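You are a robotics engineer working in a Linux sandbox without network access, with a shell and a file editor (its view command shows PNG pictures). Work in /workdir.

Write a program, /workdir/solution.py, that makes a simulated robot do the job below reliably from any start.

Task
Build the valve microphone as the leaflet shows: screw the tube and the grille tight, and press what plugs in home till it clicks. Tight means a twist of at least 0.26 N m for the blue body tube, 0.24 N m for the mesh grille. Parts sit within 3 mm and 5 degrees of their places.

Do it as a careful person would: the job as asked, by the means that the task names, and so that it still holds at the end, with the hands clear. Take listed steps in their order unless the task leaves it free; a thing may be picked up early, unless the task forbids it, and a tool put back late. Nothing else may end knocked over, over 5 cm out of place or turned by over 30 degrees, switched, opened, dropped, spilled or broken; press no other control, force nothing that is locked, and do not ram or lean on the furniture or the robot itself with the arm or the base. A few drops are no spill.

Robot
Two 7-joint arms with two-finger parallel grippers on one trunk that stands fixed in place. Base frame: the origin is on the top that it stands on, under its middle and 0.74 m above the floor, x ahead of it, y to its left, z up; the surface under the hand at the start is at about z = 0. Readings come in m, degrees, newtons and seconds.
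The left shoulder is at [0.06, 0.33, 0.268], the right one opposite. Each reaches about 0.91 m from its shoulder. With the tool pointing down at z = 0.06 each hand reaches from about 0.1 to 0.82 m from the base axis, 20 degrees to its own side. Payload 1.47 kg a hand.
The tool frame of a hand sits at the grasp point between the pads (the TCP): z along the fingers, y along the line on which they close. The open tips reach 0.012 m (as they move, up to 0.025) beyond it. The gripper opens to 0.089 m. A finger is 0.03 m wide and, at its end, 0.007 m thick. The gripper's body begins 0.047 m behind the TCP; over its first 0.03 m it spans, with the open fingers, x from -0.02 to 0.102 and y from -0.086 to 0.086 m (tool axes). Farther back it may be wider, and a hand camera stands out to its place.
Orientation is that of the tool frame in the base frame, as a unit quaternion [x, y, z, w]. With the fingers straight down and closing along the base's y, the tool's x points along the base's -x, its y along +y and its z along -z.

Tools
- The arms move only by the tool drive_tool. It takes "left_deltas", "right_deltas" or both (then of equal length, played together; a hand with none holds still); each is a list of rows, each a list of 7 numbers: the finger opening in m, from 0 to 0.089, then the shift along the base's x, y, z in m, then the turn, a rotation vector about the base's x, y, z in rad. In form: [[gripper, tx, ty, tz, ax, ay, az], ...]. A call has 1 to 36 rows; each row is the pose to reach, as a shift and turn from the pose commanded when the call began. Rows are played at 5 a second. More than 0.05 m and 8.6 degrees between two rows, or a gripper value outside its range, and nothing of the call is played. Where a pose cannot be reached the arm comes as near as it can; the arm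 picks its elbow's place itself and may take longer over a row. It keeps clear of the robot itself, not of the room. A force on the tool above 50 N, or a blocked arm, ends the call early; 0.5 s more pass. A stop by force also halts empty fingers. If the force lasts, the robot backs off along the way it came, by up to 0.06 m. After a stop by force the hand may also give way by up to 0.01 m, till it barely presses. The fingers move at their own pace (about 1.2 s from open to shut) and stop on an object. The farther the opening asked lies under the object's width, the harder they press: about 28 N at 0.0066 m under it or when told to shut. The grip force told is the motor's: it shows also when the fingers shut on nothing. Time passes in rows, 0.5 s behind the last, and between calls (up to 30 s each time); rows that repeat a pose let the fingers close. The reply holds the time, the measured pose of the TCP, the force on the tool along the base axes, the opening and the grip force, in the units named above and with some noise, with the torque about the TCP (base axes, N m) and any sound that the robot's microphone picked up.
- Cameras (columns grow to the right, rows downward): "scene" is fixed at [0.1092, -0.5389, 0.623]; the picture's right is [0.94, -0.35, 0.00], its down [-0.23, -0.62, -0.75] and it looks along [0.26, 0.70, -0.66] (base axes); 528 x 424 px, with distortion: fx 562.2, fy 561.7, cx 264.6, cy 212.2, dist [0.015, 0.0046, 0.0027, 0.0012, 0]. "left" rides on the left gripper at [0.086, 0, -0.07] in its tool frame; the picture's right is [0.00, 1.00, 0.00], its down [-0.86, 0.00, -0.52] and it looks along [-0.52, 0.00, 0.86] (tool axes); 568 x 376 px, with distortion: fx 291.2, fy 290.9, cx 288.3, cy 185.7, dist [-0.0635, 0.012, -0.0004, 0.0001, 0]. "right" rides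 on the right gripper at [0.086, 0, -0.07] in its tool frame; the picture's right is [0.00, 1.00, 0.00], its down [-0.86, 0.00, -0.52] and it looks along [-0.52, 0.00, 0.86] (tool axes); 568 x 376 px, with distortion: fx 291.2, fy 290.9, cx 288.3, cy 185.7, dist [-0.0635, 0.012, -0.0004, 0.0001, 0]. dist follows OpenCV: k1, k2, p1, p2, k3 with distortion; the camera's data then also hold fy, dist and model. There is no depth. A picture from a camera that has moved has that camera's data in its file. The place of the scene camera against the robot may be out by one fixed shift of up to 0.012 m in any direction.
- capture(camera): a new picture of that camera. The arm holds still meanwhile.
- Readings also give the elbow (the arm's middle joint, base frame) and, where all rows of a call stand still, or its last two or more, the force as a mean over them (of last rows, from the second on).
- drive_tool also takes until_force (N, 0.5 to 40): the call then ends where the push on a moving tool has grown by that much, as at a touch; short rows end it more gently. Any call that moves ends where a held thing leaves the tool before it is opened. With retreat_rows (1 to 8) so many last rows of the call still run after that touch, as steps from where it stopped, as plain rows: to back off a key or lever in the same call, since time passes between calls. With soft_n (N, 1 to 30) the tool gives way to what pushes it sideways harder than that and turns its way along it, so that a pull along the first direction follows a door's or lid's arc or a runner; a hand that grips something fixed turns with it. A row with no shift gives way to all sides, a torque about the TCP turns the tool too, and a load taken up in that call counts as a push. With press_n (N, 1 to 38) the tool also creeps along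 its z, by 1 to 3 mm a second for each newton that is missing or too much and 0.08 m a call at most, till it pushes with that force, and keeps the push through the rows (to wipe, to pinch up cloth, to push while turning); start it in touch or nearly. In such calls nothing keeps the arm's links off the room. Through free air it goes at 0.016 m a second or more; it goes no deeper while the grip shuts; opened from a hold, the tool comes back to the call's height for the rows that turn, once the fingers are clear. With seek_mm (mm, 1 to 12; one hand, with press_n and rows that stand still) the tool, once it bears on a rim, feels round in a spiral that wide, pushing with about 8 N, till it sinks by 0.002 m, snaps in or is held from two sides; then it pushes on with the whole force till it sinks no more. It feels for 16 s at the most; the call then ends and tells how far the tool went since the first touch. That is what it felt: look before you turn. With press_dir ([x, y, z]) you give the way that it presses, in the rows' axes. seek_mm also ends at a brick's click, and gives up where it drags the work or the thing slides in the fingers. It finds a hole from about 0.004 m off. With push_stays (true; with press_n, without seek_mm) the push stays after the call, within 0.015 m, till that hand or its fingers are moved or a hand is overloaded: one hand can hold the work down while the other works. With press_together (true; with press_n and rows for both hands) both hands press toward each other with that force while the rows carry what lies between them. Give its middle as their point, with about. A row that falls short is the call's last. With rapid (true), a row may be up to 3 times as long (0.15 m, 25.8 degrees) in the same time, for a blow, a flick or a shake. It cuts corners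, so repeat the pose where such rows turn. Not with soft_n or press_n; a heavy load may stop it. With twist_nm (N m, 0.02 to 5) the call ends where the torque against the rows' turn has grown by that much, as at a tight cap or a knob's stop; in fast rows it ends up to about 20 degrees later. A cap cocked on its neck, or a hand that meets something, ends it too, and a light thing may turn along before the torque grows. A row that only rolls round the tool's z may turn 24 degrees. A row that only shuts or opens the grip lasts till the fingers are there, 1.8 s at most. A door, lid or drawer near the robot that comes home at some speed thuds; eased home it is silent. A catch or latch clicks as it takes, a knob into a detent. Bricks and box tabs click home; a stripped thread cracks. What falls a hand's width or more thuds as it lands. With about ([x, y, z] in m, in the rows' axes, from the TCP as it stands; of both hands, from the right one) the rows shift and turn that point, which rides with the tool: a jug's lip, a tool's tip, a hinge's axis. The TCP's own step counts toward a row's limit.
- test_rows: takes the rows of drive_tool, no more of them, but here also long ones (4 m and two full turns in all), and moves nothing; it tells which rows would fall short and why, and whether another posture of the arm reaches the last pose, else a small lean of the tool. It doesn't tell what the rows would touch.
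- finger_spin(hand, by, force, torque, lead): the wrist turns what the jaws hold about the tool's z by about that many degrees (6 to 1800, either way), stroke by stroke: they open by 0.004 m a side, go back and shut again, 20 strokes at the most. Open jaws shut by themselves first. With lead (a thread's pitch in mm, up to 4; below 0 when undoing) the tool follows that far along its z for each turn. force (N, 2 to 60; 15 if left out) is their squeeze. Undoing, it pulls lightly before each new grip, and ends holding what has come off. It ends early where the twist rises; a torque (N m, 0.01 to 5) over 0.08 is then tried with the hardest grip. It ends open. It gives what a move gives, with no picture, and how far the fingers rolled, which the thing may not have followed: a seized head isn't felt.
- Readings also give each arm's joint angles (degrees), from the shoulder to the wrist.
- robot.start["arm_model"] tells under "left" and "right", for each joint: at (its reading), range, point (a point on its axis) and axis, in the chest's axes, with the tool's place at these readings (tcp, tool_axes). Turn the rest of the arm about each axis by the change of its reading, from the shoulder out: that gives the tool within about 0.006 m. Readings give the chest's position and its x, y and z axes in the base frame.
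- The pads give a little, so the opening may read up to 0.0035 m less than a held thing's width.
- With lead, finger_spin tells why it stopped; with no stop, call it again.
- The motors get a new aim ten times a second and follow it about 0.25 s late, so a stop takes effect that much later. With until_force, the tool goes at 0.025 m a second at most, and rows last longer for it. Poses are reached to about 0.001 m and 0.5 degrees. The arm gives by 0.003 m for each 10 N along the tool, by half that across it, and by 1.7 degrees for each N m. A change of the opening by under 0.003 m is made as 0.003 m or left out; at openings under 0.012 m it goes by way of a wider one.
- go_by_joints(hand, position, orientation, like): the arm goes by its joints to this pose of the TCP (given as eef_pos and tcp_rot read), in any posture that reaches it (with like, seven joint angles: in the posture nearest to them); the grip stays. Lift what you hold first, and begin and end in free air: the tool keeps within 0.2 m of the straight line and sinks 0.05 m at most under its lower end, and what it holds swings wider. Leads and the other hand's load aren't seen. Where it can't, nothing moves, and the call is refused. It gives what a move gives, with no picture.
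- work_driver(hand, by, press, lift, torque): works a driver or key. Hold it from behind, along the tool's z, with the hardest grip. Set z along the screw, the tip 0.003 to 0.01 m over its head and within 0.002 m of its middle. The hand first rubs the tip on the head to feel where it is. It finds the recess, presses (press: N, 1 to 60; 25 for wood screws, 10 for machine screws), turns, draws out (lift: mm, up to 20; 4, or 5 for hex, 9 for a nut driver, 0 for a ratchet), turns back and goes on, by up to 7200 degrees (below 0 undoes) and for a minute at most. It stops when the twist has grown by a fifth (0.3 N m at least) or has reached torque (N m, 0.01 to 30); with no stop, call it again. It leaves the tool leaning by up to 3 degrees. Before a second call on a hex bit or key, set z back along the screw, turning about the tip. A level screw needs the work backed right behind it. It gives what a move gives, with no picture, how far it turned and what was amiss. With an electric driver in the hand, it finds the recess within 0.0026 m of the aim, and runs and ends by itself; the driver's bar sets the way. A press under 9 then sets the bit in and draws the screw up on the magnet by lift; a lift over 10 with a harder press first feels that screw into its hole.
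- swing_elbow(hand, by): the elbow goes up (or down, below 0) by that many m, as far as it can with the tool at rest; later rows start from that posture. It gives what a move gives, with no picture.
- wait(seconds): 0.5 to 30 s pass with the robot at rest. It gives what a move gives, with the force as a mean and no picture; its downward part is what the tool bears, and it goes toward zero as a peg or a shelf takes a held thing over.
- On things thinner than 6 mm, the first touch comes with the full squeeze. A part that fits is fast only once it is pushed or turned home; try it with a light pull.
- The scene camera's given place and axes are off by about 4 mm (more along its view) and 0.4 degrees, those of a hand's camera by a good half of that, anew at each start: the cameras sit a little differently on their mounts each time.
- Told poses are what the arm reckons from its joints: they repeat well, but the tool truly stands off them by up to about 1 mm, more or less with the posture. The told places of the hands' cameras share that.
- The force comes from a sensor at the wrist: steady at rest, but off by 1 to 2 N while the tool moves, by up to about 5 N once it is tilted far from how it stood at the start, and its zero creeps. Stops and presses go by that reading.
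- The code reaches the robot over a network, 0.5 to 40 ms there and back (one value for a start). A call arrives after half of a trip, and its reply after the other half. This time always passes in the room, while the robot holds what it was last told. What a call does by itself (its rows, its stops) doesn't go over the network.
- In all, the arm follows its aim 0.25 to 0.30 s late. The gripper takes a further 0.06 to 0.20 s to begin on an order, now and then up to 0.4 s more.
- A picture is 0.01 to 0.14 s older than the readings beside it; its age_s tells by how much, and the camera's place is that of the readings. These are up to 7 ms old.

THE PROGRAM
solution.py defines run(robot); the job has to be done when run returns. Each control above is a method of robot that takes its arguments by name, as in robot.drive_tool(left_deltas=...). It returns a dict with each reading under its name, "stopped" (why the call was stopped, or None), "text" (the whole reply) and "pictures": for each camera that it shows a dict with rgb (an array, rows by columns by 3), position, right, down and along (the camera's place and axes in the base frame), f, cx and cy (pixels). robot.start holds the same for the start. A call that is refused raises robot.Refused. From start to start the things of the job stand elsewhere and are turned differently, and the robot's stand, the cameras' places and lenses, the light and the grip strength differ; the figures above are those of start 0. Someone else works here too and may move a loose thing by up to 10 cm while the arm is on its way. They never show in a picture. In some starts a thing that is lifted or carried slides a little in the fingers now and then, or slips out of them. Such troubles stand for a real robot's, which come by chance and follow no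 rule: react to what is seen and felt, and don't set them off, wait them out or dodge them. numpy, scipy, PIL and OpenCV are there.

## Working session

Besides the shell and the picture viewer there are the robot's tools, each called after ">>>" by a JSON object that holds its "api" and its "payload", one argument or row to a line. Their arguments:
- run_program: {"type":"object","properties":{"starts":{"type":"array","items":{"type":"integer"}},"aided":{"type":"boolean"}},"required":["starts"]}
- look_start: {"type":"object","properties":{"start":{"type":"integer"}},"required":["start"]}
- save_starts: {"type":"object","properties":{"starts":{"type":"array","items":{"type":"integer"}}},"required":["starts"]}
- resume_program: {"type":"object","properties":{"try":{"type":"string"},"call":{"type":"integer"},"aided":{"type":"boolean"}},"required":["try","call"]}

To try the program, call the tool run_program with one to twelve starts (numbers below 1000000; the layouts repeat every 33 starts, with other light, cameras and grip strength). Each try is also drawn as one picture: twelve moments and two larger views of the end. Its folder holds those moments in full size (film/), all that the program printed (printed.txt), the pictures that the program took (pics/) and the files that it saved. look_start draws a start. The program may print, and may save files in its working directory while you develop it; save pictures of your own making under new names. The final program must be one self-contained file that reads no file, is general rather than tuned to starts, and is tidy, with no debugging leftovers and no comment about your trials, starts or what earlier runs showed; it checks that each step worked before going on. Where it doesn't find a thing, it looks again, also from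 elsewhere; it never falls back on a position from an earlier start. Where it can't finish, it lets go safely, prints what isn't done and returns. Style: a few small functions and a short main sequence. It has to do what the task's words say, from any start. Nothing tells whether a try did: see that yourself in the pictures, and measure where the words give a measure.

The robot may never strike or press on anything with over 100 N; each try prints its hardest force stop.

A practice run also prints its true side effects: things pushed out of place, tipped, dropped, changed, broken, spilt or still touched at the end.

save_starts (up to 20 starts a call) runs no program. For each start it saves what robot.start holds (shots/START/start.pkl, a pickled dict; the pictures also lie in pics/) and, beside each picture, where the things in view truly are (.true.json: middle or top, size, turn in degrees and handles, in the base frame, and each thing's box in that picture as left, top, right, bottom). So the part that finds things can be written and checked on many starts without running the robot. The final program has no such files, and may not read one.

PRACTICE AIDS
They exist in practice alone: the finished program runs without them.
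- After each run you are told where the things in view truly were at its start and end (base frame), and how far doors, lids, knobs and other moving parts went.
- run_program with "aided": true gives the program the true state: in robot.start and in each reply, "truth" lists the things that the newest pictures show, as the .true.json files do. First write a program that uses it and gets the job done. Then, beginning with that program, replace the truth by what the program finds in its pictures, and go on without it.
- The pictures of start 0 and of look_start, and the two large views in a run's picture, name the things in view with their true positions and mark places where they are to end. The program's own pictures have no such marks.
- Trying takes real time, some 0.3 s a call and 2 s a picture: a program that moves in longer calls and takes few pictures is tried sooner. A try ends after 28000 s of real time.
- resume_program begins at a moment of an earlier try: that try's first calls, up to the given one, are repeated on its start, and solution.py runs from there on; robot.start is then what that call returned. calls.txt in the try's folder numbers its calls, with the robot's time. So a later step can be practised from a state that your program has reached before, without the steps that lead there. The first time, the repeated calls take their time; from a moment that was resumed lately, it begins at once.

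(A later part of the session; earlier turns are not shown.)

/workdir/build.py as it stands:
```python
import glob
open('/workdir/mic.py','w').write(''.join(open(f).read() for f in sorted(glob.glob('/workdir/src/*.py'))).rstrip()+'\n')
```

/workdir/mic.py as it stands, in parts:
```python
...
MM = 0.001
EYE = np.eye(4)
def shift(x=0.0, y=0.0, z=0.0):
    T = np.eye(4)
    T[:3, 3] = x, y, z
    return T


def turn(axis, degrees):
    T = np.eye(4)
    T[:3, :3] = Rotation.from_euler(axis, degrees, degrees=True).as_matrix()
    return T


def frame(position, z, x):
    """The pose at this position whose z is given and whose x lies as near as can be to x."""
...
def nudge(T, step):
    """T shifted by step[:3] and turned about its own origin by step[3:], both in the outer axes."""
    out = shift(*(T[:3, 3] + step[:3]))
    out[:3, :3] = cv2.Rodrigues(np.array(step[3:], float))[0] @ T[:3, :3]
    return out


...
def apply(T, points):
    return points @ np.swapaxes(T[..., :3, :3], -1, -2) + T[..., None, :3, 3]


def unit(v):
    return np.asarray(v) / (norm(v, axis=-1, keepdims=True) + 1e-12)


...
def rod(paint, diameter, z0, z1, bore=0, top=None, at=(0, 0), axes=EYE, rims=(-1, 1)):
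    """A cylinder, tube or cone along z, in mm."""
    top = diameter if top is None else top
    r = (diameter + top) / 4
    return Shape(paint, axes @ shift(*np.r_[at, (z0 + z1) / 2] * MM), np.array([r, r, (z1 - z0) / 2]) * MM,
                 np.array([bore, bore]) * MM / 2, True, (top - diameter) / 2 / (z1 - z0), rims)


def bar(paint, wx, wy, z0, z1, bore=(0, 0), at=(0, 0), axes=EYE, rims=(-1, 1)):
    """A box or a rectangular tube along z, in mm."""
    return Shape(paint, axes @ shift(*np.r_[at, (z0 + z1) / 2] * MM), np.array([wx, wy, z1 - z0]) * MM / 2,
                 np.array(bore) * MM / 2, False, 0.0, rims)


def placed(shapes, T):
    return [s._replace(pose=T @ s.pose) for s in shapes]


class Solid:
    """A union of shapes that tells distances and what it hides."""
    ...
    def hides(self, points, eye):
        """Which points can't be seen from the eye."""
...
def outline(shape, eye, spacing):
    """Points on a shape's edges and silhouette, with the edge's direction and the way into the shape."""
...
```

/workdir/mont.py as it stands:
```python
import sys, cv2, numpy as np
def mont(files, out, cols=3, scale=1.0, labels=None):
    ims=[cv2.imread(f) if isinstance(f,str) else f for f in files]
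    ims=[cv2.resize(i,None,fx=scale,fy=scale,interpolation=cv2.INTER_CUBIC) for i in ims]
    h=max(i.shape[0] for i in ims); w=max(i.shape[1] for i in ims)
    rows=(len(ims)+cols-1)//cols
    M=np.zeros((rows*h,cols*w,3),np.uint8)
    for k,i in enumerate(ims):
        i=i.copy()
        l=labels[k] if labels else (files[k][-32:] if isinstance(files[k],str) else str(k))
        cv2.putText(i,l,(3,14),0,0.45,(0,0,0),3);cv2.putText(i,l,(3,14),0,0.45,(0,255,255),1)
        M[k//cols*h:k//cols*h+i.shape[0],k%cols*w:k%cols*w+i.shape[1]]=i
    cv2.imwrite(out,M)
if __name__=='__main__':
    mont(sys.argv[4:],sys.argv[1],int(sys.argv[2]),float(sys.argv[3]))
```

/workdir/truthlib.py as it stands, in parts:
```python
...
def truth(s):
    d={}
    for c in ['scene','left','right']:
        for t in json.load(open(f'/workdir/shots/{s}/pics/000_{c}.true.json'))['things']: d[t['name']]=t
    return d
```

```bash
cd /workdir
cat > src/30_vision.py <<'E'
# ---------------------------------------------------------------- seeing

class View:
    """A hand camera's picture, with the place that it was taken from."""

    def __init__(self, picture, pose, fingers, white):
        self.pose, self.fingers = pose, fingers
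        self.focal = np.array([picture["f"], picture["fy"]])
        self.centre = np.array([picture["cx"], picture["cy"]])
        self.dist = picture["dist"]
        self.rgb = cv2.GaussianBlur(picture["rgb"].astype(np.float32), (0, 0), 0.6) / np.float32(white)
        self.size = np.array(self.rgb.shape[1::-1])
        log = np.log(self.rgb + 8)
        light = log.mean(2)
        self.colour = np.dstack([log[..., 0] - log[..., 1], log[..., 1] - log[..., 2], light - np.percentile(light, 60)])
        self.maps = {}

    def pixels(self, points):
        """Pixels of points given in the camera's axes."""
        xy = points[..., :2] / np.maximum(points[..., 2:], 0.01)
        xy = np.clip(xy, -1.5, 1.5)
        r2 = (xy * xy).sum(-1, keepdims=True)
        k1, k2, p1, p2, _ = self.dist
        skew = 2 * xy * (xy @ [p2, p1])[..., None] + r2 * [p2, p1]
        return self.centre + self.focal * (xy * (1 + r2 * (k1 + k2 * r2)) + skew)

    def project(self, points):
        return self.pixels(apply(inv(self.pose), points))

    def ground(self, pixels, z):
        """The points at height z that these pixels show."""
        xy = (np.asarray(pixels, float) - self.centre) / self.focal
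        xy = cv2.undistortPoints(xy.reshape(-1, 1, 2), np.eye(3), np.array(self.dist))[:, 0]
        rays = np.c_[xy, np.ones(len(xy))] @ self.pose[:3, :3].T
        return self.pose[:3, 3] + rays * (z - self.pose[2, 3]) / np.minimum(rays[:, 2:], -0.05)

    def shows(self, pixels, margin=2):
        return ((pixels > margin) & (pixels < self.size - 1 - margin)).all(-1)

    def likeness(self, paint):
        """For each pixel, from 0 to 1, how well its colour suits this paint."""
        if paint not in self.maps:
            tones = np.reshape(PAINTS[paint], (-1, 2, 3)).astype(np.float32)
            misfit = np.min([(((self.colour - mean) / sd) ** 2).sum(2) for mean, sd in tones], axis=0)
            self.maps[paint] = 1 / (1 + (misfit / 7) ** 3)
        return self.maps[paint]


def sample(image, pixels):
    flat = pixels.reshape(-1, pixels.shape[-2], 2).astype(np.float32)
    values = cv2.remap(image, flat, None, cv2.INTER_LINEAR, borderMode=cv2.BORDER_REPLICATE)
    return values.reshape(pixels.shape[:-1] + image.shape[2:])


class Sight:
    """The edges that some shapes should show in one view, and the picture's contrast across them."""

    def __init__(self, view, shapes, to_camera, screen, reach):
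        eye = inv(to_camera)[:3, 3]
        spacings = [4 * norm(s.pose[:3, 3] - eye) / view.focal[0] * max(1, s.half.max() / 0.03) for s in shapes]
        lines = [outline(s, eye, spacing) for s, spacing in zip(shapes, spacings)]
        owner = np.repeat(np.arange(len(shapes)), [line.shape[1] for line in lines])
        points, way, inward = np.concatenate(lines, axis=1)
        at, ahead, inside = (view.pixels(apply(to_camera, points + 1e-4 * d)) for d in (0, way, inward))
        keep = view.shows(at, 3)
        keep[keep] = ~Solid(shapes + placed(screen, inv(to_camera) @ inv(view.pose))).hides(points[keep], eye)
        along = unit(ahead - at)[keep]
        normal = along @ [[0, 1], [-1, 0]]
        self.view, self.points, self.at, self.owner = view, points[keep], at[keep], owner[keep]
        self.normal = normal * np.where((normal * (inside - at)[keep]).sum(1) > 0, -1, 1)[:, None]
        self.offsets = np.arange(-reach, reach + 0.1, 0.5)
        self.contrast = np.zeros((0, len(self.offsets)))
        if keep.any():
            self.contrast = self._contrast([s.paint for s in shapes], along)

    def _contrast(self, paints, along):
        offsets = np.r_[self.offsets[0] - [1, 0.5], self.offsets, self.offsets[-1] + [0.5, 1]]
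        line = self.at[:, None] + offsets[:, None] * self.normal[:, None]
        rgb = np.mean([sample(self.view.rgb, line + k * along[:, None]) for k in (-1.2, 0, 1.2)], axis=0)
        change, level = rgb[:, 4:] - rgb[:, :-4], (rgb[:, 4:] + rgb[:, :-4]) / 2 + 10
        shading = unit(level) * (change * unit(level)).sum(2, keepdims=True)
        contrast = norm(2.5 * (change - shading) + shading, axis=2) / (cv2.blur(norm(level, axis=2), (9, 1)) + 30)
        within = line[:, 2:-2] - 1.5 * self.normal[:, None]
        for k, paint in enumerate(paints):
            if (self.owner == k).any():
                contrast[self.owner == k] *= 0.3 + 0.7 * sample(self.view.likeness(paint), within[self.owner == k])
        return contrast

    def slide(self, to_camera):
        """How many pixels each edge point has moved outward if the shapes stand at this pose."""
        return ((self.view.pixels(apply(to_camera, self.points)) - self.at) * self.normal).sum(1)


def align(targets, doubt, reaches=(8, 3, 2)):
    """Fits unknowns of the given standard deviations so that edges lie where the pictures show them.

    Each target is (view, shapes, a function from the unknowns to the shapes' pose in the camera, other shapes
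    in the way). Returns the unknowns and for each target the share of its edges that were found."""
    doubt = np.asarray(doubt, float)
    x, identity = np.zeros(len(doubt)), np.eye(len(doubt))
    for reach in reaches:
        sights = [Sight(view, shapes, pose(x * doubt), screen, reach + 1) for view, shapes, pose, screen in targets]
        contrast = np.concatenate([s.contrast for s in sights])
        if len(contrast) < 6:
            return x * doubt, np.zeros(len(targets))
        J = np.concatenate([np.array([s.slide(t[2]((x + 0.01 * e) * doubt)) for e in identity]).T / 0.01
                            for s, t in zip(sights, targets)])
        step = best_overlap(J, contrast, x, reach) if reach > 3 else np.zeros(len(x))
        for blur in (1.5, 1.0, 0.7, 0.7):
            offset, strength = nearest_edges(contrast, sights[0].offsets, J @ step, blur)
            weight = strength / (1 + ((offset - J @ step) / blur) ** 2) ** 2
            step = np.linalg.solve(J.T * weight @ J + identity, J.T @ (weight * offset) - x)
        x = x + step
    found = np.split(strength * np.exp(-(offset - J @ step) ** 2 / 1.5), np.cumsum([len(s.at) for s in sights])[:-1])
    return x * doubt, np.array([f.sum() / (len(f) + 4) for f in found])


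def best_overlap(J, contrast, x, reach):
    """A random search for the step that lays the most edge points on contrast."""
    random = np.random.default_rng(0)
    rows = random.permutation(len(J))[:400]
    table = cv2.GaussianBlur(contrast[rows] / (contrast[rows] + 0.15), (7, 1), 1.5)
    table[:, [0, -1]] = np.median(table, axis=1, keepdims=True)
    J, middle = J[rows], table.shape[1] // 2
    gains, ways = np.linalg.eigh(J.T @ J / len(J))
    scale = ways * np.minimum(1.2, 0.4 * reach / np.sqrt(np.abs(gains) + 1e-9))
    steps = np.zeros((1, len(x)))
    for width, keep in ((1, 40), (0.4, 20), (0.2, 8), (0.1, 1)):
        parents = steps[random.integers(len(steps), size=1000)]
        steps = np.r_[steps, parents + width * random.normal(size=parents.shape) @ scale.T]
        columns = np.clip(np.rint(2 * steps @ J.T).astype(int) + middle, 0, 2 * middle)
        merit = table[np.arange(len(J)), columns].mean(1) - 0.002 * ((x + steps) ** 2).sum(1)
        steps = steps[np.argsort(-merit)[:keep]]
    return steps[0]


def nearest_edges(contrast, offsets, expected, blur):
    """For each edge point the offset of the best peak of contrast near the expected one, and its strength."""
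    left, middle, right = contrast[:, :-2], contrast[:, 1:-1], contrast[:, 2:]
    peaks = offsets[1:-1] + 0.25 * np.clip((left - right) / np.minimum(left - 2 * middle + right, -1e-9), -1, 1)
    strength = np.where((middle >= left) & (middle > right), middle ** 2 / (middle ** 2 + 0.1 ** 2), 0)
    best = (strength * np.exp(-0.5 * ((peaks - expected[:, None]) / (1.5 * blur)) ** 2)).argmax(1)
    rows = np.arange(len(best))
    return peaks[rows, best], strength[rows, best]


def fit(shapes, T, views, doubt, others=(), reaches=(8, 3, 2)):
    """The pose near T at which the shapes match the views, and the share of edges found in each view.

    The doubt holds three shifts in mm and three turns in degrees along the shapes' own axes."""
    pivot = shift(*middle_of(shapes))

    def moved(x):
        return T @ nudge(pivot, x) @ inv(pivot)

    targets = [(v, shapes, lambda x, back=inv(v.pose): back @ moved(x), v.fingers + list(others)) for v in views]
    x, found = align(targets, np.r_[np.array(doubt[:3]) * MM, np.radians(doubt[3:])] + 1e-7, reaches)
    return moved(x), found


def middle_of(shapes):
    return np.average([s.pose[:3, 3] for s in shapes], axis=0, weights=[s.half.prod() for s in shapes])


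E
cat > src/20_parts.py <<'E'
# ---------------------------------------------------------------- the things

PAINTS = {k: [0, 0, 0, 9, 9, 9] for k in "slate steel red black white brass copper gold glass core green rubber blue ivory foil mesh wood".split()}
FACING = turn("y", 90)

BASE = [rod("slate", 150, 0, 12), rod("steel", 40, 12, 20, top=24, rims=()), rod("black", 20, 20, 32, rims=()),
        rod("steel", 30, 32, 46, top=50, rims=()), rod("steel", 52, 46, 60, rims=(1,)), rod("steel", 44, 60, 77, rims=()),
        rod("red", 11.6, 77, 84, 6.6, at=(-10, 9)), rod("black", 13.6, 77, 84, 8.6, at=(-11.3, -7.7)),
        rod("white", 15.6, 77, 84, 10.6, at=(12.5, 0)), bar("brass", 7.2, 36, 77, 84, (2.6, 30.8)),
        bar("steel", 15, 21, 12, 30, (8.8, 14.8), at=(58, 0))]
SHAPES = {
    "transformer": [rod("gold", 8, 0, 7), rod("copper", 14, 7, 29)],
    "capacitor": [rod("gold", 6, 0, 7), rod("red", 11, 7, 43)],
    "valve": [rod("gold", 10, 0, 7), rod("white", 16, 7, 15), rod("core", 15, 15, 47, rims=()), rod("core", 15, 47, 54, top=6, rims=())],
    "circuit board": [bar("green", 2, 30, 0, 76), bar("white", 12, 22, 76, 89), rod("gold", 4, 89, 96)],
    "rubber ring": [rod("rubber", 55, 0, 7, 46)],
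    "tube": [rod("blue", 52, 0, 80, 45), rod("steel", 46, 80, 96, 39)],
    "brass ring": [rod("brass", 56, 0, 7, 47)],
    "capsule": [rod("black", 10, 0, 10), rod("ivory", 32, -6, 6, axes=shift(z=0.025) @ FACING), rod("foil", 25, -6.1, 6.1, axes=shift(z=0.025) @ FACING)],
    "grille": [rod("steel", 54, 0, 12, 47), rod("mesh", 53, 12, 50, rims=()), rod("mesh", 53, 50, 60, top=44, rims=()), rod("mesh", 44, 60, 66, top=16, rims=())],
    "post": [bar("steel", 8, 14, 0, 125)],
    "pop screen": [bar("black", 15, 21, 0, 23, (8.8, 14.8)), rod("black", 82, -4, 4, axes=shift(z=0.064) @ FACING)],
}


def finger_tip(opening):
    """How far beyond the TCP the finger tips stand; they swing on links of 55 mm."""
    return np.sqrt(0.055 ** 2 - (opening / 2 - 0.009) ** 2) - 0.030


def pads(opening):
    w, tip = opening / 2 / MM, finger_tip(opening) / MM
    return [s for side in (-1, 1) for s in (bar("black", 30, 6, tip - 38, tip, at=(0, side * (w + 3))),
                                            bar("black", 29, 6, tip - 38, tip - 10, at=(0, side * (w + 9))))]


def fingers(opening):
    w, tip = opening / 2 / MM, finger_tip(opening) / MM
    return pads(opening) + [bar("black", 30, 32, tip - 70, tip - 38, at=(0, side * (w + 21))) for side in (-1, 1)]


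CAMERA = frame([0.0857, 0, -0.0711], [-0.517, 0, 0.856], [0, 1, 0])


E
cat > devlib.py <<'E'
import pickle,cv2,numpy as np,time,glob
from mic import *
from mont import mont
np.set_printoptions(precision=2,suppress=True,linewidth=200)
def toolpose(w,h):
    T=shift(*w[h+'_eef_pos']); T[:3,:3]=Rotation.from_quat(w[h+'_tcp_rot']).as_matrix(); return T
def campose(p):
    T=shift(*p['position']); T[:3,:3]=Rotation.from_matrix(np.c_[p['right'],p['down'],p['along']]).as_matrix(); return T
def mkview(e,white=(1,1,1),mode='cam',mount=EYE):
    n,h,az,el,r=e; p=r['pictures'][h]; C=campose(p)
    if mode=='tool': C=toolpose(r['w'],h)@CAMERA
    w=r['w'][h+'_opening'] if 'w' in r else 0.0887
    v=View(p,C@mount,placed(fingers(w),C@inv(CAMERA)),white); v.raw=p['rgb']; v.hand=h; v.name=n; v.truth={t['name']:t for t in r.get('truth',[])}; v.tool=C@inv(CAMERA); v.opening=w
    return v
def overlay(v,shapes,T,out=380,half=None,centre=None,others=(),screen=None,gamma=0.8):
    s=Sight(v,shapes,inv(v.pose)@T,(v.fingers if screen is None else screen)+list(others),2)
    if len(s.at)<2: return np.zeros((out,out,3),np.uint8)
    u=(s.at.min(0)+s.at.max(0))/2 if centre is None else v.project(np.array([centre]))[0]
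    half=half or (np.ptp(s.at,axis=0).max()*0.6+3); k=out/(2*half)
    M=np.array([[-k,0,out/2+k*u[0]],[0,-k,out/2+k*u[1]]])
    im=cv2.warpAffine(v.raw[...,::-1].copy(),M,(out,out),flags=cv2.INTER_CUBIC); im=(255*(im/255.)**gamma).astype(np.uint8)
    for p in s.at@M[:,:2].T+M[:,2]: cv2.circle(im,(int(p[0]*16),int(p[1]*16)),14,(0,255,0),-1,cv2.LINE_AA,4)
    return im
TN={'transformer':'copper transformer','capacitor':'red capacitor','valve':'glass valve','circuit board':'circuit board','rubber ring':'rubber ring','tube':'blue body tube','brass ring':'brass ring','capsule':'gold capsule','grille':'mesh grille','post':'metal post','pop screen':'pop screen','base':'microphone base'}
E
python3 build.py; cat > t1.py <<'E'
from devlib import *
# finger calibration on all survey sets: mean mount error must be ~0
X=[];ims=[]
for s in range(11):
    L=pickle.load(open(f'runs/007_start{s}/log.pkl','rb'))
    for h in ('left','right'):
        V=[mkview(e) for e in L if e[1]==h]
        t0=time.time()
        tg=[(v,pads(v.opening),lambda x:inv(CAMERA@nudge(EYE,x)),v.fingers[4:]) for v in V[:3]]
        x,f=align(tg,[.003]*3+[.0001]*3,(12,3,2))
        print(s,h,x[:3]*1000,f,time.time()-t0); X.append(x)
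        if s<3:
            v=V[0]; v.pose=v.pose@nudge(EYE,x); ims+=[overlay(v,pads(v.opening)[k:k+2],v.tool,screen=v.fingers[4:],gamma=0.5) for k in (0,2)]
print(np.mean(X,0)*1000,np.std(X,0)*1000)
mont(ims[:8],'v/a.png',4,1.1)
E
python3 t1.py
```

```text
0 left [0.07 2.96 4.9 ] [0.3  0.3  0.33] 0.08656167984008789
0 right [-1.02  2.44  5.51] [0.25 0.3  0.29] 0.08306455612182617
1 left [ 3.21 -0.76  2.94] [0.37 0.34 0.35] 0.07594871520996094
1 right [-0.99  2.96  4.42] [0.3  0.27 0.32] 0.07811236381530762
2 left [-0.54  1.19  6.97] [0.35 0.34 0.37] 0.07449674606323242
2 right [-1.17  3.42 -2.09] [0.29 0.28 0.32] 0.08299088478088379
3 left [0.3  0.52 0.98] [0.31 0.31 0.28] 0.07706189155578613
3 right [1.99 2.98 2.2 ] [0.29 0.32 0.34] 0.07580995559692383
4 left [0.6  2.12 3.7 ] [0.35 0.33 0.34] 0.07436394691467285
4 right [-0.4  -1.23  5.41] [0.33 0.32 0.33] 0.07357072830200195
5 left [ 0.61 -1.61  2.39] [0.31 0.33 0.3 ] 0.07268977165222168
5 right [-0.02  3.18  5.31] [0.31 0.29 0.3 ] 0.0751950740814209
6 left [-0.14  1.76 -2.57] [0.3  0.32 0.28] 0.0756978988647461
6 right [ 3.59 -1.19  3.18] [0.31 0.32 0.31] 0.07391214370727539
7 left [-1.71 -0.81  1.77] [0.35 0.36 0.35] 0.07387590408325195
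7 right [1.06 1.5  3.6 ] [0.27 0.26 0.27] 0.07578015327453613
8 left [ 0.36  3.33 -0.4 ] [0.29 0.28 0.3 ] 0.0773930549621582
8 right [2.09 3.54 1.14] [0.27 0.28 0.28] 0.11450028419494629
9 left [2.99 1.25 1.58] [0.3  0.29 0.28] 0.07951474189758301
9 right [-1.52  2.73  1.67] [0.31 0.32 0.32] 0.07735681533813477
10 left [-1.19  0.29  2.1 ] [0.29 0.29 0.31] 0.1255805492401123
10 right [-2.54  1.81 -0.64] [0.29 0.32 0.3 ] 0.13301753997802734
[ 0.26  1.47  2.46  0.   -0.    0.  ] [1.62 1.66 2.43 0.   0.   0.  ]
```

View /workdir/v/a.png

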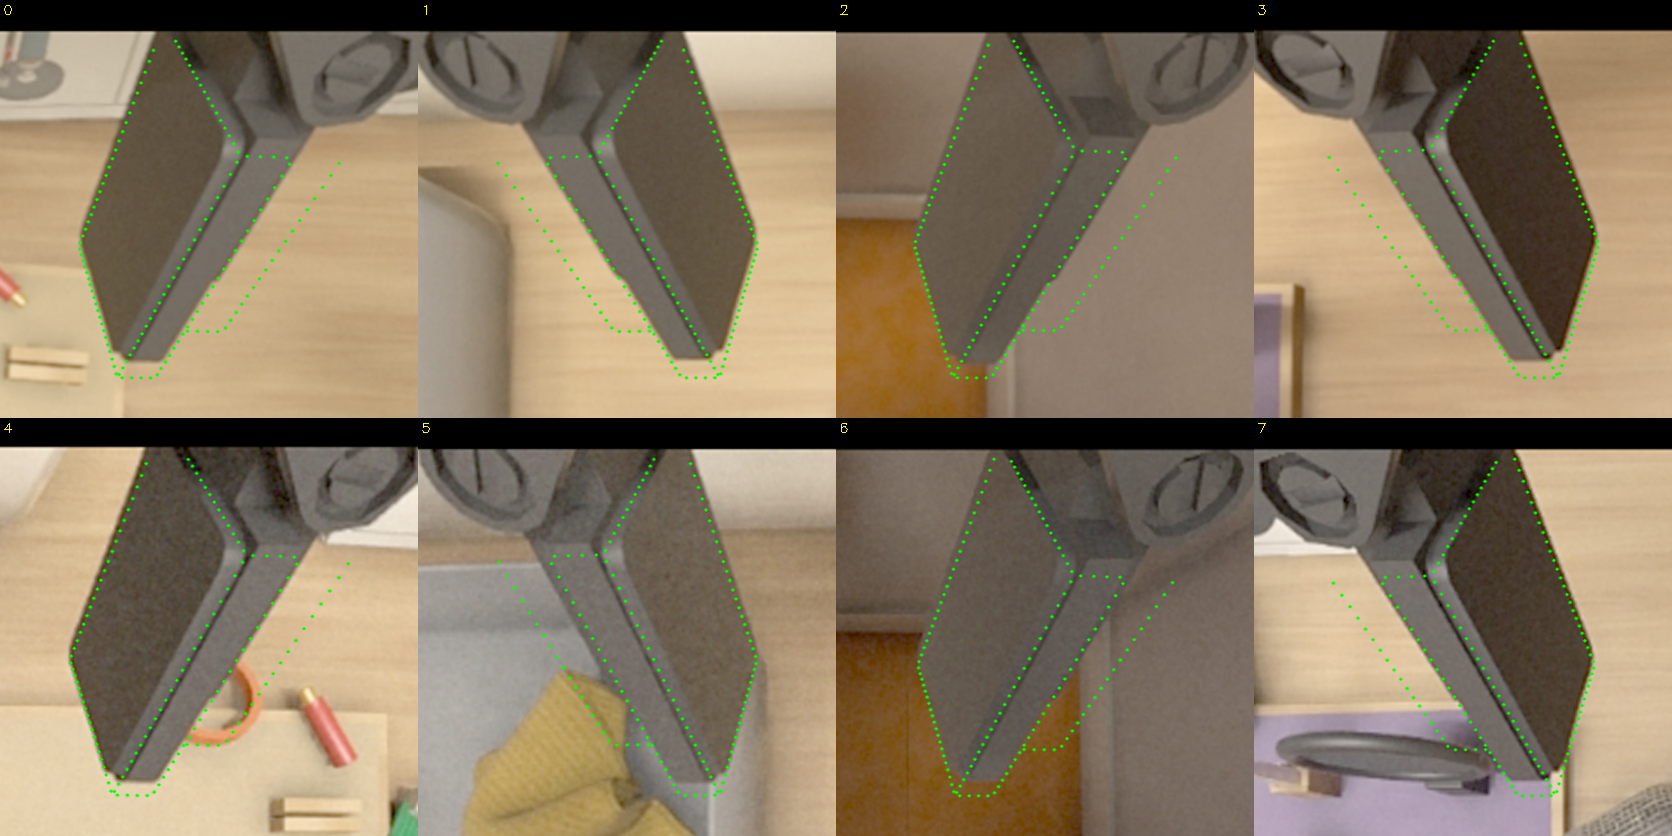

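```bash
cd /workdir; cat > dims.py <<'E'
from devlib import *
def raw_outline(view,shapes,tc,spacings=None):
    eye=inv(tc)[:3,3]
    if spacings is None: spacings=[4*norm(s.pose[:3,3]-eye)/view.focal[0]*max(1,s.half.max()/0.03) for s in shapes]
    return np.concatenate([outline(s,eye,sp) for s,sp in zip(shapes,spacings)],axis=1)[0],spacings
def dimfit(build,P,free,reaches=(4,3,2,2),verbose=True,blurs=None):
    """P: dict name->value; free: dict name->sd; build(P)->list of (view,shapes,to_cam,screen)"""
    names=list(free); sd=np.array([free[n] for n in names],float); P0=dict(P); x=np.zeros(len(names))
    cur=lambda x:{**P0,**{n:P0[n]+v*s for n,v,s in zip(names,x,sd)}}
    for reach in reaches:
        tg=build(cur(x)); S=[Sight(*t,reach+1) for t in tg]; sel=[]
        for t,s in zip(tg,S):
            pts,sp=raw_outline(*t[:3]); key={tuple(p):i for i,p in enumerate(pts)}
            sel.append(([key[tuple(p)] for p in s.points],sp,len(pts)))
        J=[]
        for k in range(len(x)):
            for h in (1e-4,-1e-4,0):
                e=x.copy(); e[k]+=h; col=[]; ok=True
                for t0,t,s,(idx,sp,n) in zip(tg,build(cur(e)),S,sel):
                    same=len(t0[1])==len(t[1]) and all(np.array_equal(a.pose,b.pose) and np.array_equal(a.half,b.half) and np.array_equal(a.bore,b.bore) for a,b in zip(t0[1],t[1]))
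                    if same: col.append(s.slide(t[2])/(h or 1)); continue
                    pts,_=raw_outline(*t[:3],sp)
                    if len(pts)!=n: ok=False;break
                    col.append(((t[0].pixels(apply(t[2],pts[idx]))-s.at)*s.normal).sum(1)/(h or 1))
                if ok: break
            J.append(np.concatenate(col))
        J=np.array(J).T; C=np.concatenate([s.contrast for s in S]); step=np.zeros(len(x))
        for blur in ((reach,)*3 if reach>2 else ())+(1.5,1.0,0.7,0.7):
            off,st=nearest_edges(C,S[0].offsets,J@step,blur); w=st/(1+((off-J@step)/blur)**2)**2
            H=J.T*w@J+np.eye(len(x)); step=np.linalg.solve(H,J.T@(w*off)-x)
        x=x+step
    r=off-J@step; out=cur(x); err=np.sqrt(np.diag(inv(H)))*sd
    if verbose: print('rms',np.sqrt((w*r*r).sum()/w.sum()).round(3),'found',w.mean().round(3),' '.join(f'{n}={out[n]:.2f}({e:.2f})' for n,e in zip(names,err) if not n.startswith('_')))
    return out
def six(P,p): return np.r_[[P.get(p+k,0)*MM for k in 'xyz'],np.radians([P.get(p+k,0) for k in 'abc'])]
def addsix(P,F,p,t,r):
    for k,s in zip('xyzabc',np.r_[np.ones(3)*t,np.ones(3)*r]):
        P.setdefault(p+k,0)
        if s>0: F[p+k]=s
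E
cat > t2.py <<'E'
from dims import *
def base(P):
    d=P['deck'];t=P['top']
    return [rod("slate", P['D'], 0, P['H']), rod("steel", 40, 12, 20, top=24, rims=()), rod("black", 20, 20, 32, rims=()),
        rod("steel", 30, 32, 46, top=50, rims=()), rod("steel", P['cup'], P['sh']-8, P['sh'], rims=(1,)), rod("steel", P['neck'], P['sh'], d, rims=(-1,)),
        rod("red", P['ro'], d, t, P['ri'], at=(P['rx'], P['ry'])), rod("black", P['ko'], d, t, P['ki'], at=(P['kx'], P['ky'])),
        rod("white", P['wo'], d, t, P['wi'], at=(P['wx'], P['wy'])), bar("brass", P['sx'], P['sy'], d, t, (P['six'], P['siy']),at=(P['s0'],0)),
        bar("steel", P['px'], P['py'], P['H'], P['ph'], (P['pix'], P['piy']), at=(P['pr'], 0))]
P=dict(D=150,H=12,cup=52,sh=60,neck=44,deck=77,top=84,ro=11.6,ri=6.6,rx=-10,ry=9,ko=13.6,ki=8.6,kx=-11.3,ky=-7.7,wo=15.6,wi=10.6,wx=12.5,wy=0,sx=7.2,sy=36,six=2.6,siy=30.8,s0=0,px=15,py=21,ph=30,pix=8.8,piy=14.8,pr=58)
L=pickle.load(open('runs/004_start0/log.pkl','rb'))
V=[mkview(e) for e in L[:9]]
B0=shift(.232,.176,0)@turn('z',-15)
def build(P):
    sh=base(P)
    return [(v,sh,inv(v.pose@nudge(EYE,six(P,'m'))@nudge(EYE,six(P,f'_{i}')))@nudge(B0,six(P,'b')),v.fingers) for i,v in enumerate(V)]
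F={}; addsix(P,F,'m',3,0.3); addsix(P,F,'b',[2,2,.3],[0,0,1])
P=dimfit(build,P,F,(8,5,3))
F.update({k:1.5 for k in P if k not in F and k[0] not in 'mb'}); F['top']=0.3; F['D']=0.5
P=dimfit(build,P,F,(4,3,2))
for i in range(9): addsix(P,F,f'_{i}',0.3,0.05)
P=dimfit(build,P,F,(3,2,2))
for i in range(9): print(six(P,f'_{i}')*[1000,1000,1000,57,57,57])
ims=[]
for v,sh,tc,_ in build(P):
    ims.append(overlay(v,sh,v.pose@tc,half=75,centre=(v.pose@tc@shift(0.01,0,.06))[:3,3],out=600))
mont([ims[i] for i in (0,2,5,6,7,3)],'v/a.png',3,1)
E
python3 t2.py
```

```text
rms 0.385 found 0.415 mx=-1.18(0.07) my=0.57(0.08) mz=1.63(0.07) ma=-0.14(0.03) mb=-0.03(0.03) mc=-0.23(0.05) bx=-0.10(0.02) by=0.46(0.02) bz=0.35(0.05) bc=-0.17(0.07)
rms 0.294 found 0.582 mx=-1.16(0.07) my=0.67(0.09) mz=1.56(0.19) ma=-0.10(0.04) mb=-0.04(0.03) mc=-0.17(0.04) bx=-0.18(0.03) by=0.44(0.03) bz=0.58(0.17) bc=-0.22(0.06) D=150.59(0.29) H=11.29(0.25) cup=53.00(0.11) sh=61.72(0.16) neck=44.73(0.11) deck=77.21(0.17) top=83.66(0.16) ro=11.12(0.07) ri=6.15(0.11) rx=-9.88(0.06) ry=9.09(0.05) ko=13.47(0.06) ki=8.83(0.09) kx=-11.29(0.05) ky=-7.62(0.05) wo=15.51(0.07) wi=10.19(0.09) wx=12.65(0.05) wy=-0.04(0.04) sx=7.42(0.05) sy=35.90(0.12) six=2.39(0.06) siy=30.70(0.21) s0=0.06(0.03) px=15.01(0.11) py=20.87(0.13) ph=34.89(0.20) pix=8.13(0.13) piy=14.05(0.18) pr=56.64(0.11)
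rms 0.255 found 0.634 mx=-1.30(0.17) my=0.77(0.20) mz=1.60(0.40) ma=-0.07(0.05) mb=0.01(0.05) mc=-0.15(0.07) bx=-0.15(0.15) by=0.46(0.14) bz=0.67(0.23) bc=-0.22(0.09) D=150.63(0.37) H=11.10(0.27) cup=52.94(0.14) sh=61.62(0.17) neck=44.67(0.14) deck=77.19(0.19) top=83.59(0.18) ro=11.10(0.07) ri=6.16(0.11) rx=-9.83(0.06) ry=9.08(0.05) ko=13.42(0.07) ki=8.85(0.09) kx=-11.26(0.06) ky=-7.59(0.05) wo=15.50(0.07) wi=10.18(0.08) wx=12.68(0.06) wy=-0.01(0.04) sx=7.42(0.05) sy=35.85(0.14) six=2.34(0.05) siy=30.64(0.21) s0=0.07(0.04) px=14.97(0.11) py=20.91(0.13) ph=34.89(0.21) pix=8.13(0.13) piy=14.02(0.18) pr=56.58(0.15)
[ 0.17 -0.07  0.21 -0.01 -0.01 -0.01]
[-0.    0.11  0.   -0.01  0.   -0.  ]
[ 0.01 -0.1   0.   -0.    0.   -0.  ]
[-0.19  0.1  -0.01 -0.01 -0.    0.02]
[-0.09 -0.13  0.11  0.01  0.    0.02]
[-0.03 -0.    0.02 -0.    0.02 -0.  ]
[ 0.13  0.09 -0.17  0.01 -0.   -0.01]
[-0.03  0.   -0.1   0.02 -0.   -0.01]
[ 0.04  0.01 -0.07  0.01 -0.   -0.  ]
```

View /workdir/v/a.png

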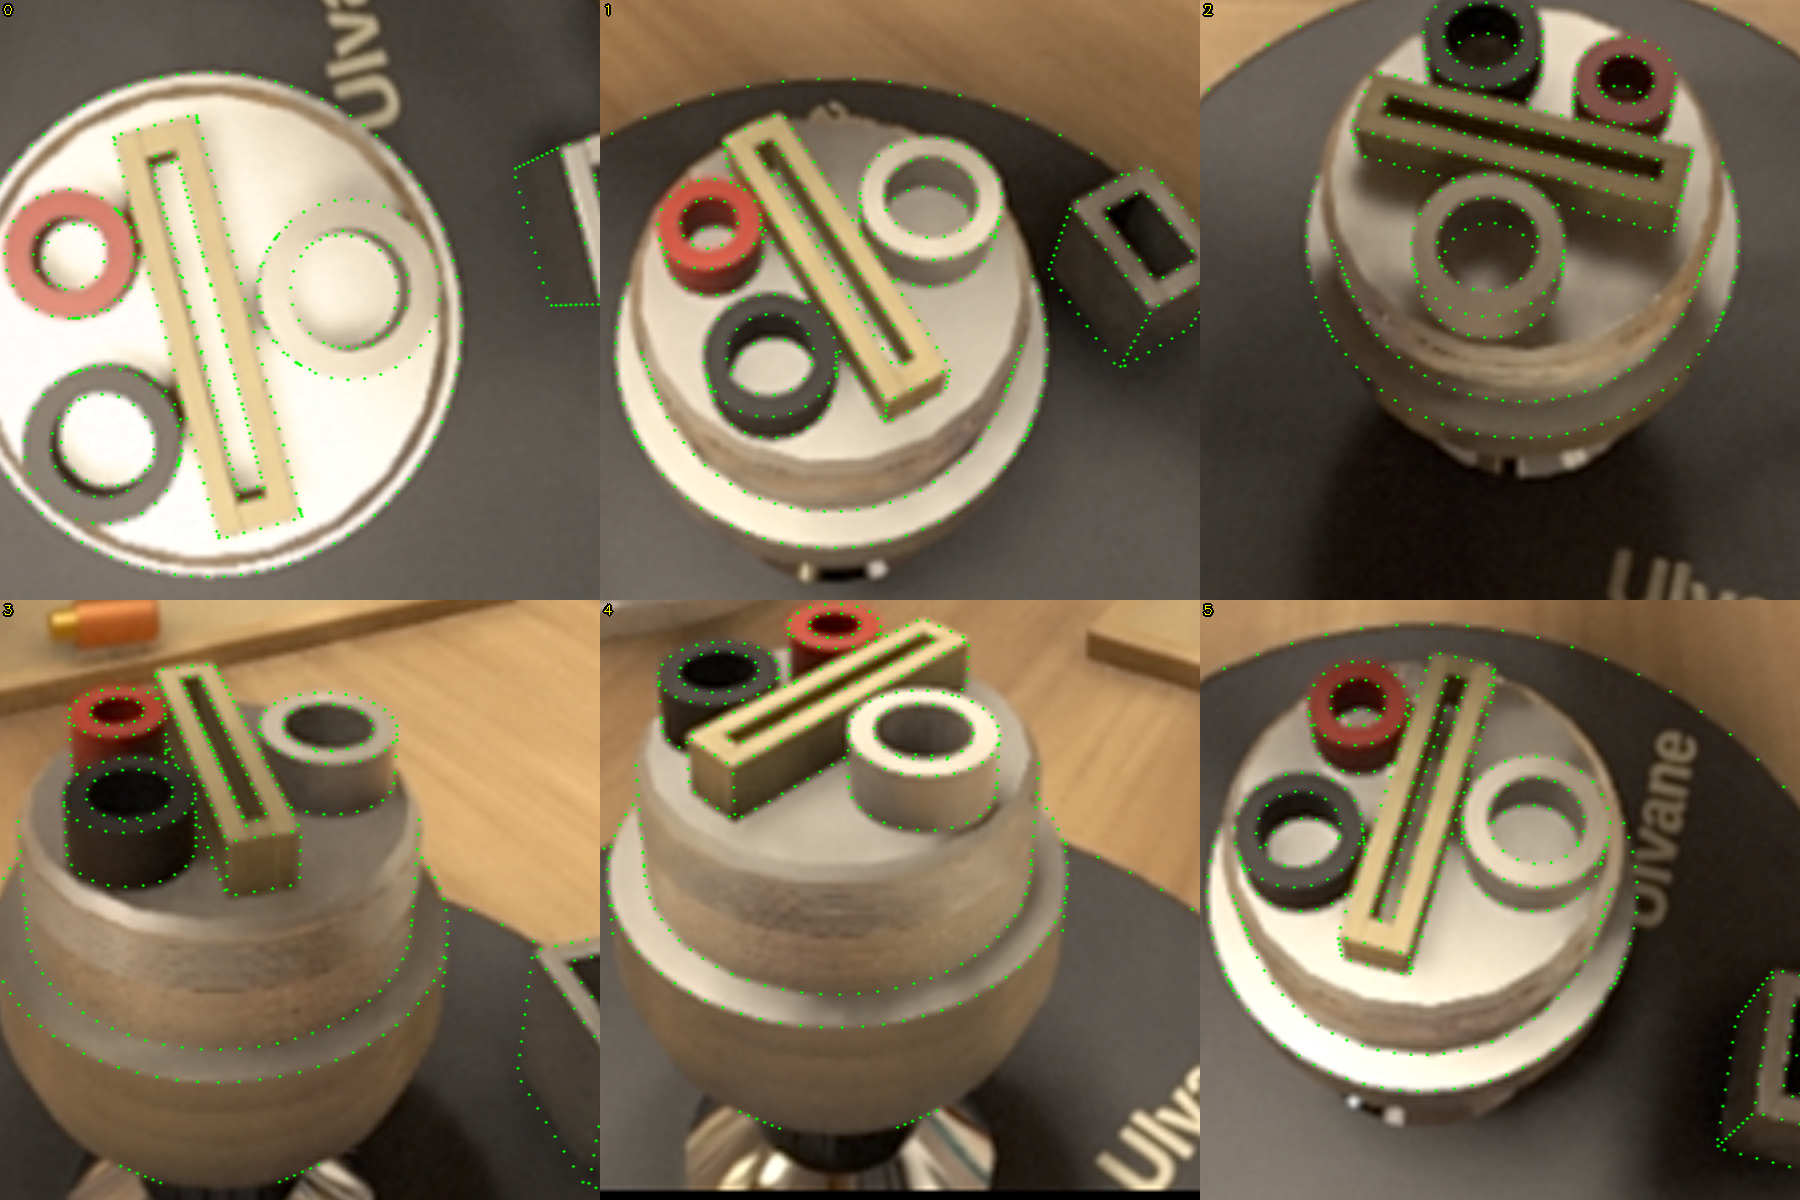

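```bash
cd /workdir; python3 - <<'E'
import re
s=open('src/20_parts.py').read()
a=s.index('BASE = ['); b=s.index('SHAPES = {')
s=s[:a]+'''BASE = [rod("slate", 150, 0, 11.8), rod("steel", 40, 12, 20, top=24, rims=()), rod("black", 20, 20, 32, rims=()),
        rod("steel", 30, 32, 46, top=50, rims=()), rod("steel", 53, 46, 62, rims=(1,)), rod("steel", 44.7, 62, 77.6, rims=(-1,)),
        rod("red", 11.2, 77.6, 84, 6.3, at=(-9.85, 9.1)), rod("black", 13.4, 77.6, 84, 8.7, at=(-11.3, -7.6)),
        rod("white", 15.5, 77.6, 84, 10.3, at=(12.65, 0)), bar("brass", 7.4, 35.8, 77.6, 84, (2.4, 30.6)),
        bar("steel", 15, 20.9, 11.8, 35.3, (8.2, 14.1), at=(56.6, 0))]
'''+s[b:]
open('src/20_parts.py','w').write(s)
E
python3 build.py; cat > t3.py <<'E'
from dims import *
M={}
for s in range(11):
    L=pickle.load(open(f'runs/007_start{s}/log.pkl','rb'))
    for h in ('left','right'):
      res=[]
      for mode in ('cam','tool'):
        V=[mkview(e,mode=mode) for e in L if e[1]==h]
        t=[v.truth['microphone base'] for v in V if v.name=='base'][0]
        B0=shift(*t['centre'][:2],0)@turn('z',t['yaw']-90)
        V=[v for v in V if v.shows(v.project(B0[None,:3,3]),50)[0]]
        tg=[(v,BASE,lambda x,v=v:inv(v.pose@nudge(EYE,x[:6]))@nudge(B0,x[6:]),v.fingers) for v in V]
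        x,f=align(tg,[.0016]*3+[.003]*3+[.0005,.0005,.0003,1e-6,1e-6,.007],(10,5,3,2))
        res.append(f.mean())
        if mode=='cam': print(s,h,x*([1000]*3+[57]*3+[1000]*3+[57]*3),f,end=' '); M[s,h]=x[:6]
      print(np.round(res,3))
pickle.dump(M,open('mounts.pkl','wb'))
X=np.array(list(M.values()))*([1000]*3+[57]*3); print(X.mean(0),X.std(0))
def padsP(P,o):
    w, tip = o/2/MM+P['w'], finger_tip(o)/MM
    return [s for side in (-1, 1) for s in (bar("black", P['pw'], 2, tip - 38, tip+P['pt'], at=(0, side * (w + 1))),
                                            bar("black", P['bw'], P['by'], tip - 40, tip+P['bt'], at=(0, side * (w + 2+P['by']/2))))]
VV=[]
for s in range(11):
    L=pickle.load(open(f'runs/007_start{s}/log.pkl','rb'))
    for h in ('left','right'):
        VV.append(mkview([e for e in L if e[1]==h][2],mount=nudge(EYE,M[s,h])))
P=dict(w=0,pw=30,pt=-0.5,bw=26,by=5,bt=-0.5)
def build(P): return [(v,padsP(P,v.opening),inv(v.pose@nudge(EYE,six(P,f'_{i}')))@v.tool@nudge(EYE,six(P,'t')),v.fingers[4:]) for i,v in enumerate(VV)]
F={k:1.5 for k in P}
P=dimfit(build,P,F,(6,4,3))
for i in range(len(VV)): addsix(P,F,f'_{i}',0.4,0)
addsix(P,F,'t',[0.5,0.5,0],0)
P=dimfit(build,P,F,(3,2))
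print(np.std([six(P,f'_{i}')*1000 for i in range(22)],0))
ims=[]
for v,sh,tc,sc in build(P)[:2]: ims+=[overlay(v,sh[k:k+2],v.pose@tc,screen=sc,gamma=0.5,out=450) for k in (0,2)]
mont(ims,'v/a.png',4,1)
E
python3 t3.py
```

```text
0 left [-0.02  0.49  1.04 -0.27 -0.08 -0.12  0.22  0.28  0.39  0.    0.   -0.2 ] [0.57 0.71 0.69 0.79 0.71] [0.69 0.69]
0 right [-0.63  0.4   1.76 -0.15 -0.14 -0.16 -0.23  0.43  0.02 -0.    0.   -0.11] [0.71 0.8  0.75] [0.75 0.76]
1 left [ 3.08 -1.81 -0.43 -0.11 -0.01  0.14  0.15 -1.79  0.05  0.   -0.    0.22] [0.72 0.7  0.8  0.76] [0.75 0.73]
1 right [-0.61  1.14  1.28  0.08 -0.05  0.14  0.28  0.76 -0.09 -0.   -0.    0.09] [0.72 0.8  0.74] [0.75 0.75]
2 left [-0.55 -0.1   3.29  0.01  0.14 -0.21  0.4   0.58  0.19 -0.   -0.   -0.03] [0.67 0.73 0.71 0.78 0.73] [0.72 0.72]
2 right [-1.19  1.99 -6.89 -0.29  0.07  0.04 -0.82  0.06 -0.24 -0.   -0.   -0.14] [0.76 0.72] [0.74 0.74]
3 left [-0.02 -0.88 -4.02 -0.19  0.23 -0.16  0.19 -0.85  0.13  0.   -0.    0.15] [0.7  0.77 0.75] [0.74 0.75]
3 right [ 2.17  1.53 -3.43 -0.26 -0.07  0.3   1.08 -1.06  0.19 -0.   -0.   -0.24] [0.71 0.7  0.74 0.76] [0.73 0.73]
4 left [ 0.36 -0.05  0.   -0.04  0.06  0.17 -1.2   0.46  0.58  0.   -0.   -0.28] [0.67 0.75 0.73 0.78 0.82] [0.75 0.75]
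4 right [ 0.79 -2.46  0.77 -0.07 -0.46 -0.01 -0.19 -0.25  0.13 -0.   -0.   -0.55] [0.68 0.77 0.74] [0.73 0.64]
5 left [ 0.03 -2.69 -2.4  -0.03  0.24  0.12 -1.21 -0.61  0.28  0.   -0.    0.26] [0.67 0.71 0.77 0.74] [0.72 0.72]
5 right [ 0.66  0.9   1.97 -0.19 -0.28  0.16 -0.06 -0.12  0.21 -0.   -0.    0.14] [0.55 0.61 0.77 0.64] [0.64 0.66]
6 left [-0.67  0.39 -7.51 -0.27  0.3  -0.39 -0.09  0.85  0.13 -0.    0.    0.27] [0.74 0.78 0.78] [0.77 0.77]
6 right [ 4.73 -0.42  0.77 -0.2  -0.19  0.18 -0.72 -0.44  0.27 -0.   -0.   -0.2 ] [0.69 0.72 0.72 0.78] [0.73 0.71]
7 left [-1.4  -1.75 -3.07 -0.11  0.02 -0.11  0.12  0.48  0.05  0.    0.    0.16] [0.65 0.73 0.64] [0.68 0.68]
7 right [ 1.69 -0.83 -0.61  0.   -0.14  0.16 -0.85 -0.06  0.36 -0.   -0.   -0.13] [0.67 0.69 0.78 0.73] [0.72 0.72]
8 left [ 0.38  0.62 -3.42 -0.33  0.17  0.03 -1.4   0.46  0.2   0.    0.   -0.23] [0.67 0.66 0.74 0.73] [0.7 0.7]
8 right [ 2.57  1.27 -1.69 -0.1   0.06 -0.16 -0.91 -0.11 -0.26 -0.   -0.   -0.17] [0.7  0.77 0.77] [0.75 0.75]
9 left [ 1.6  -1.01 -1.71 -0.2   0.6  -0.22 -0.91 -1.24  0.21  0.    0.   -0.  ] [0.68 0.77 0.73] [0.73 0.72]
9 right [-1.57 -0.22 -2.45 -0.28  0.01  0.54  0.48  0.65  0.27  0.    0.   -0.19] [0.79 0.5  0.8  0.79] [0.72 0.72]
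10 left [-2.09 -0.75 -2.87  0.03  0.21  0.07  1.49 -1.38  0.54 -0.   -0.    0.31] [0.71 0.7  0.71 0.74 0.77] [0.73 0.73]
10 right [-2.58 -0.39 -4.17 -0.06 -0.09  0.08  1.16 -0.47 -0.12 -0.    0.    0.33] [0.76 0.8 ] [0.78 0.78]
[ 0.31 -0.21 -1.53 -0.14  0.03  0.03] [1.73 1.23 2.75 0.12 0.22 0.2 ]
rms 0.491 found 0.239 w=0.88(0.01) pw=29.94(0.05) pt=-1.46(0.05) bw=31.26(0.06) by=-0.16(0.02) bt=-2.47(0.12)
rms 0.253 found 0.467 w=0.65(0.08) pw=30.74(0.07) pt=-1.83(0.09) bw=30.74(0.08) by=0.00(0.02) bt=-2.82(0.16) tx=0.61(0.18) ty=0.08(0.08)
[0.34 0.34 0.22 0.   0.   0.  ]
```

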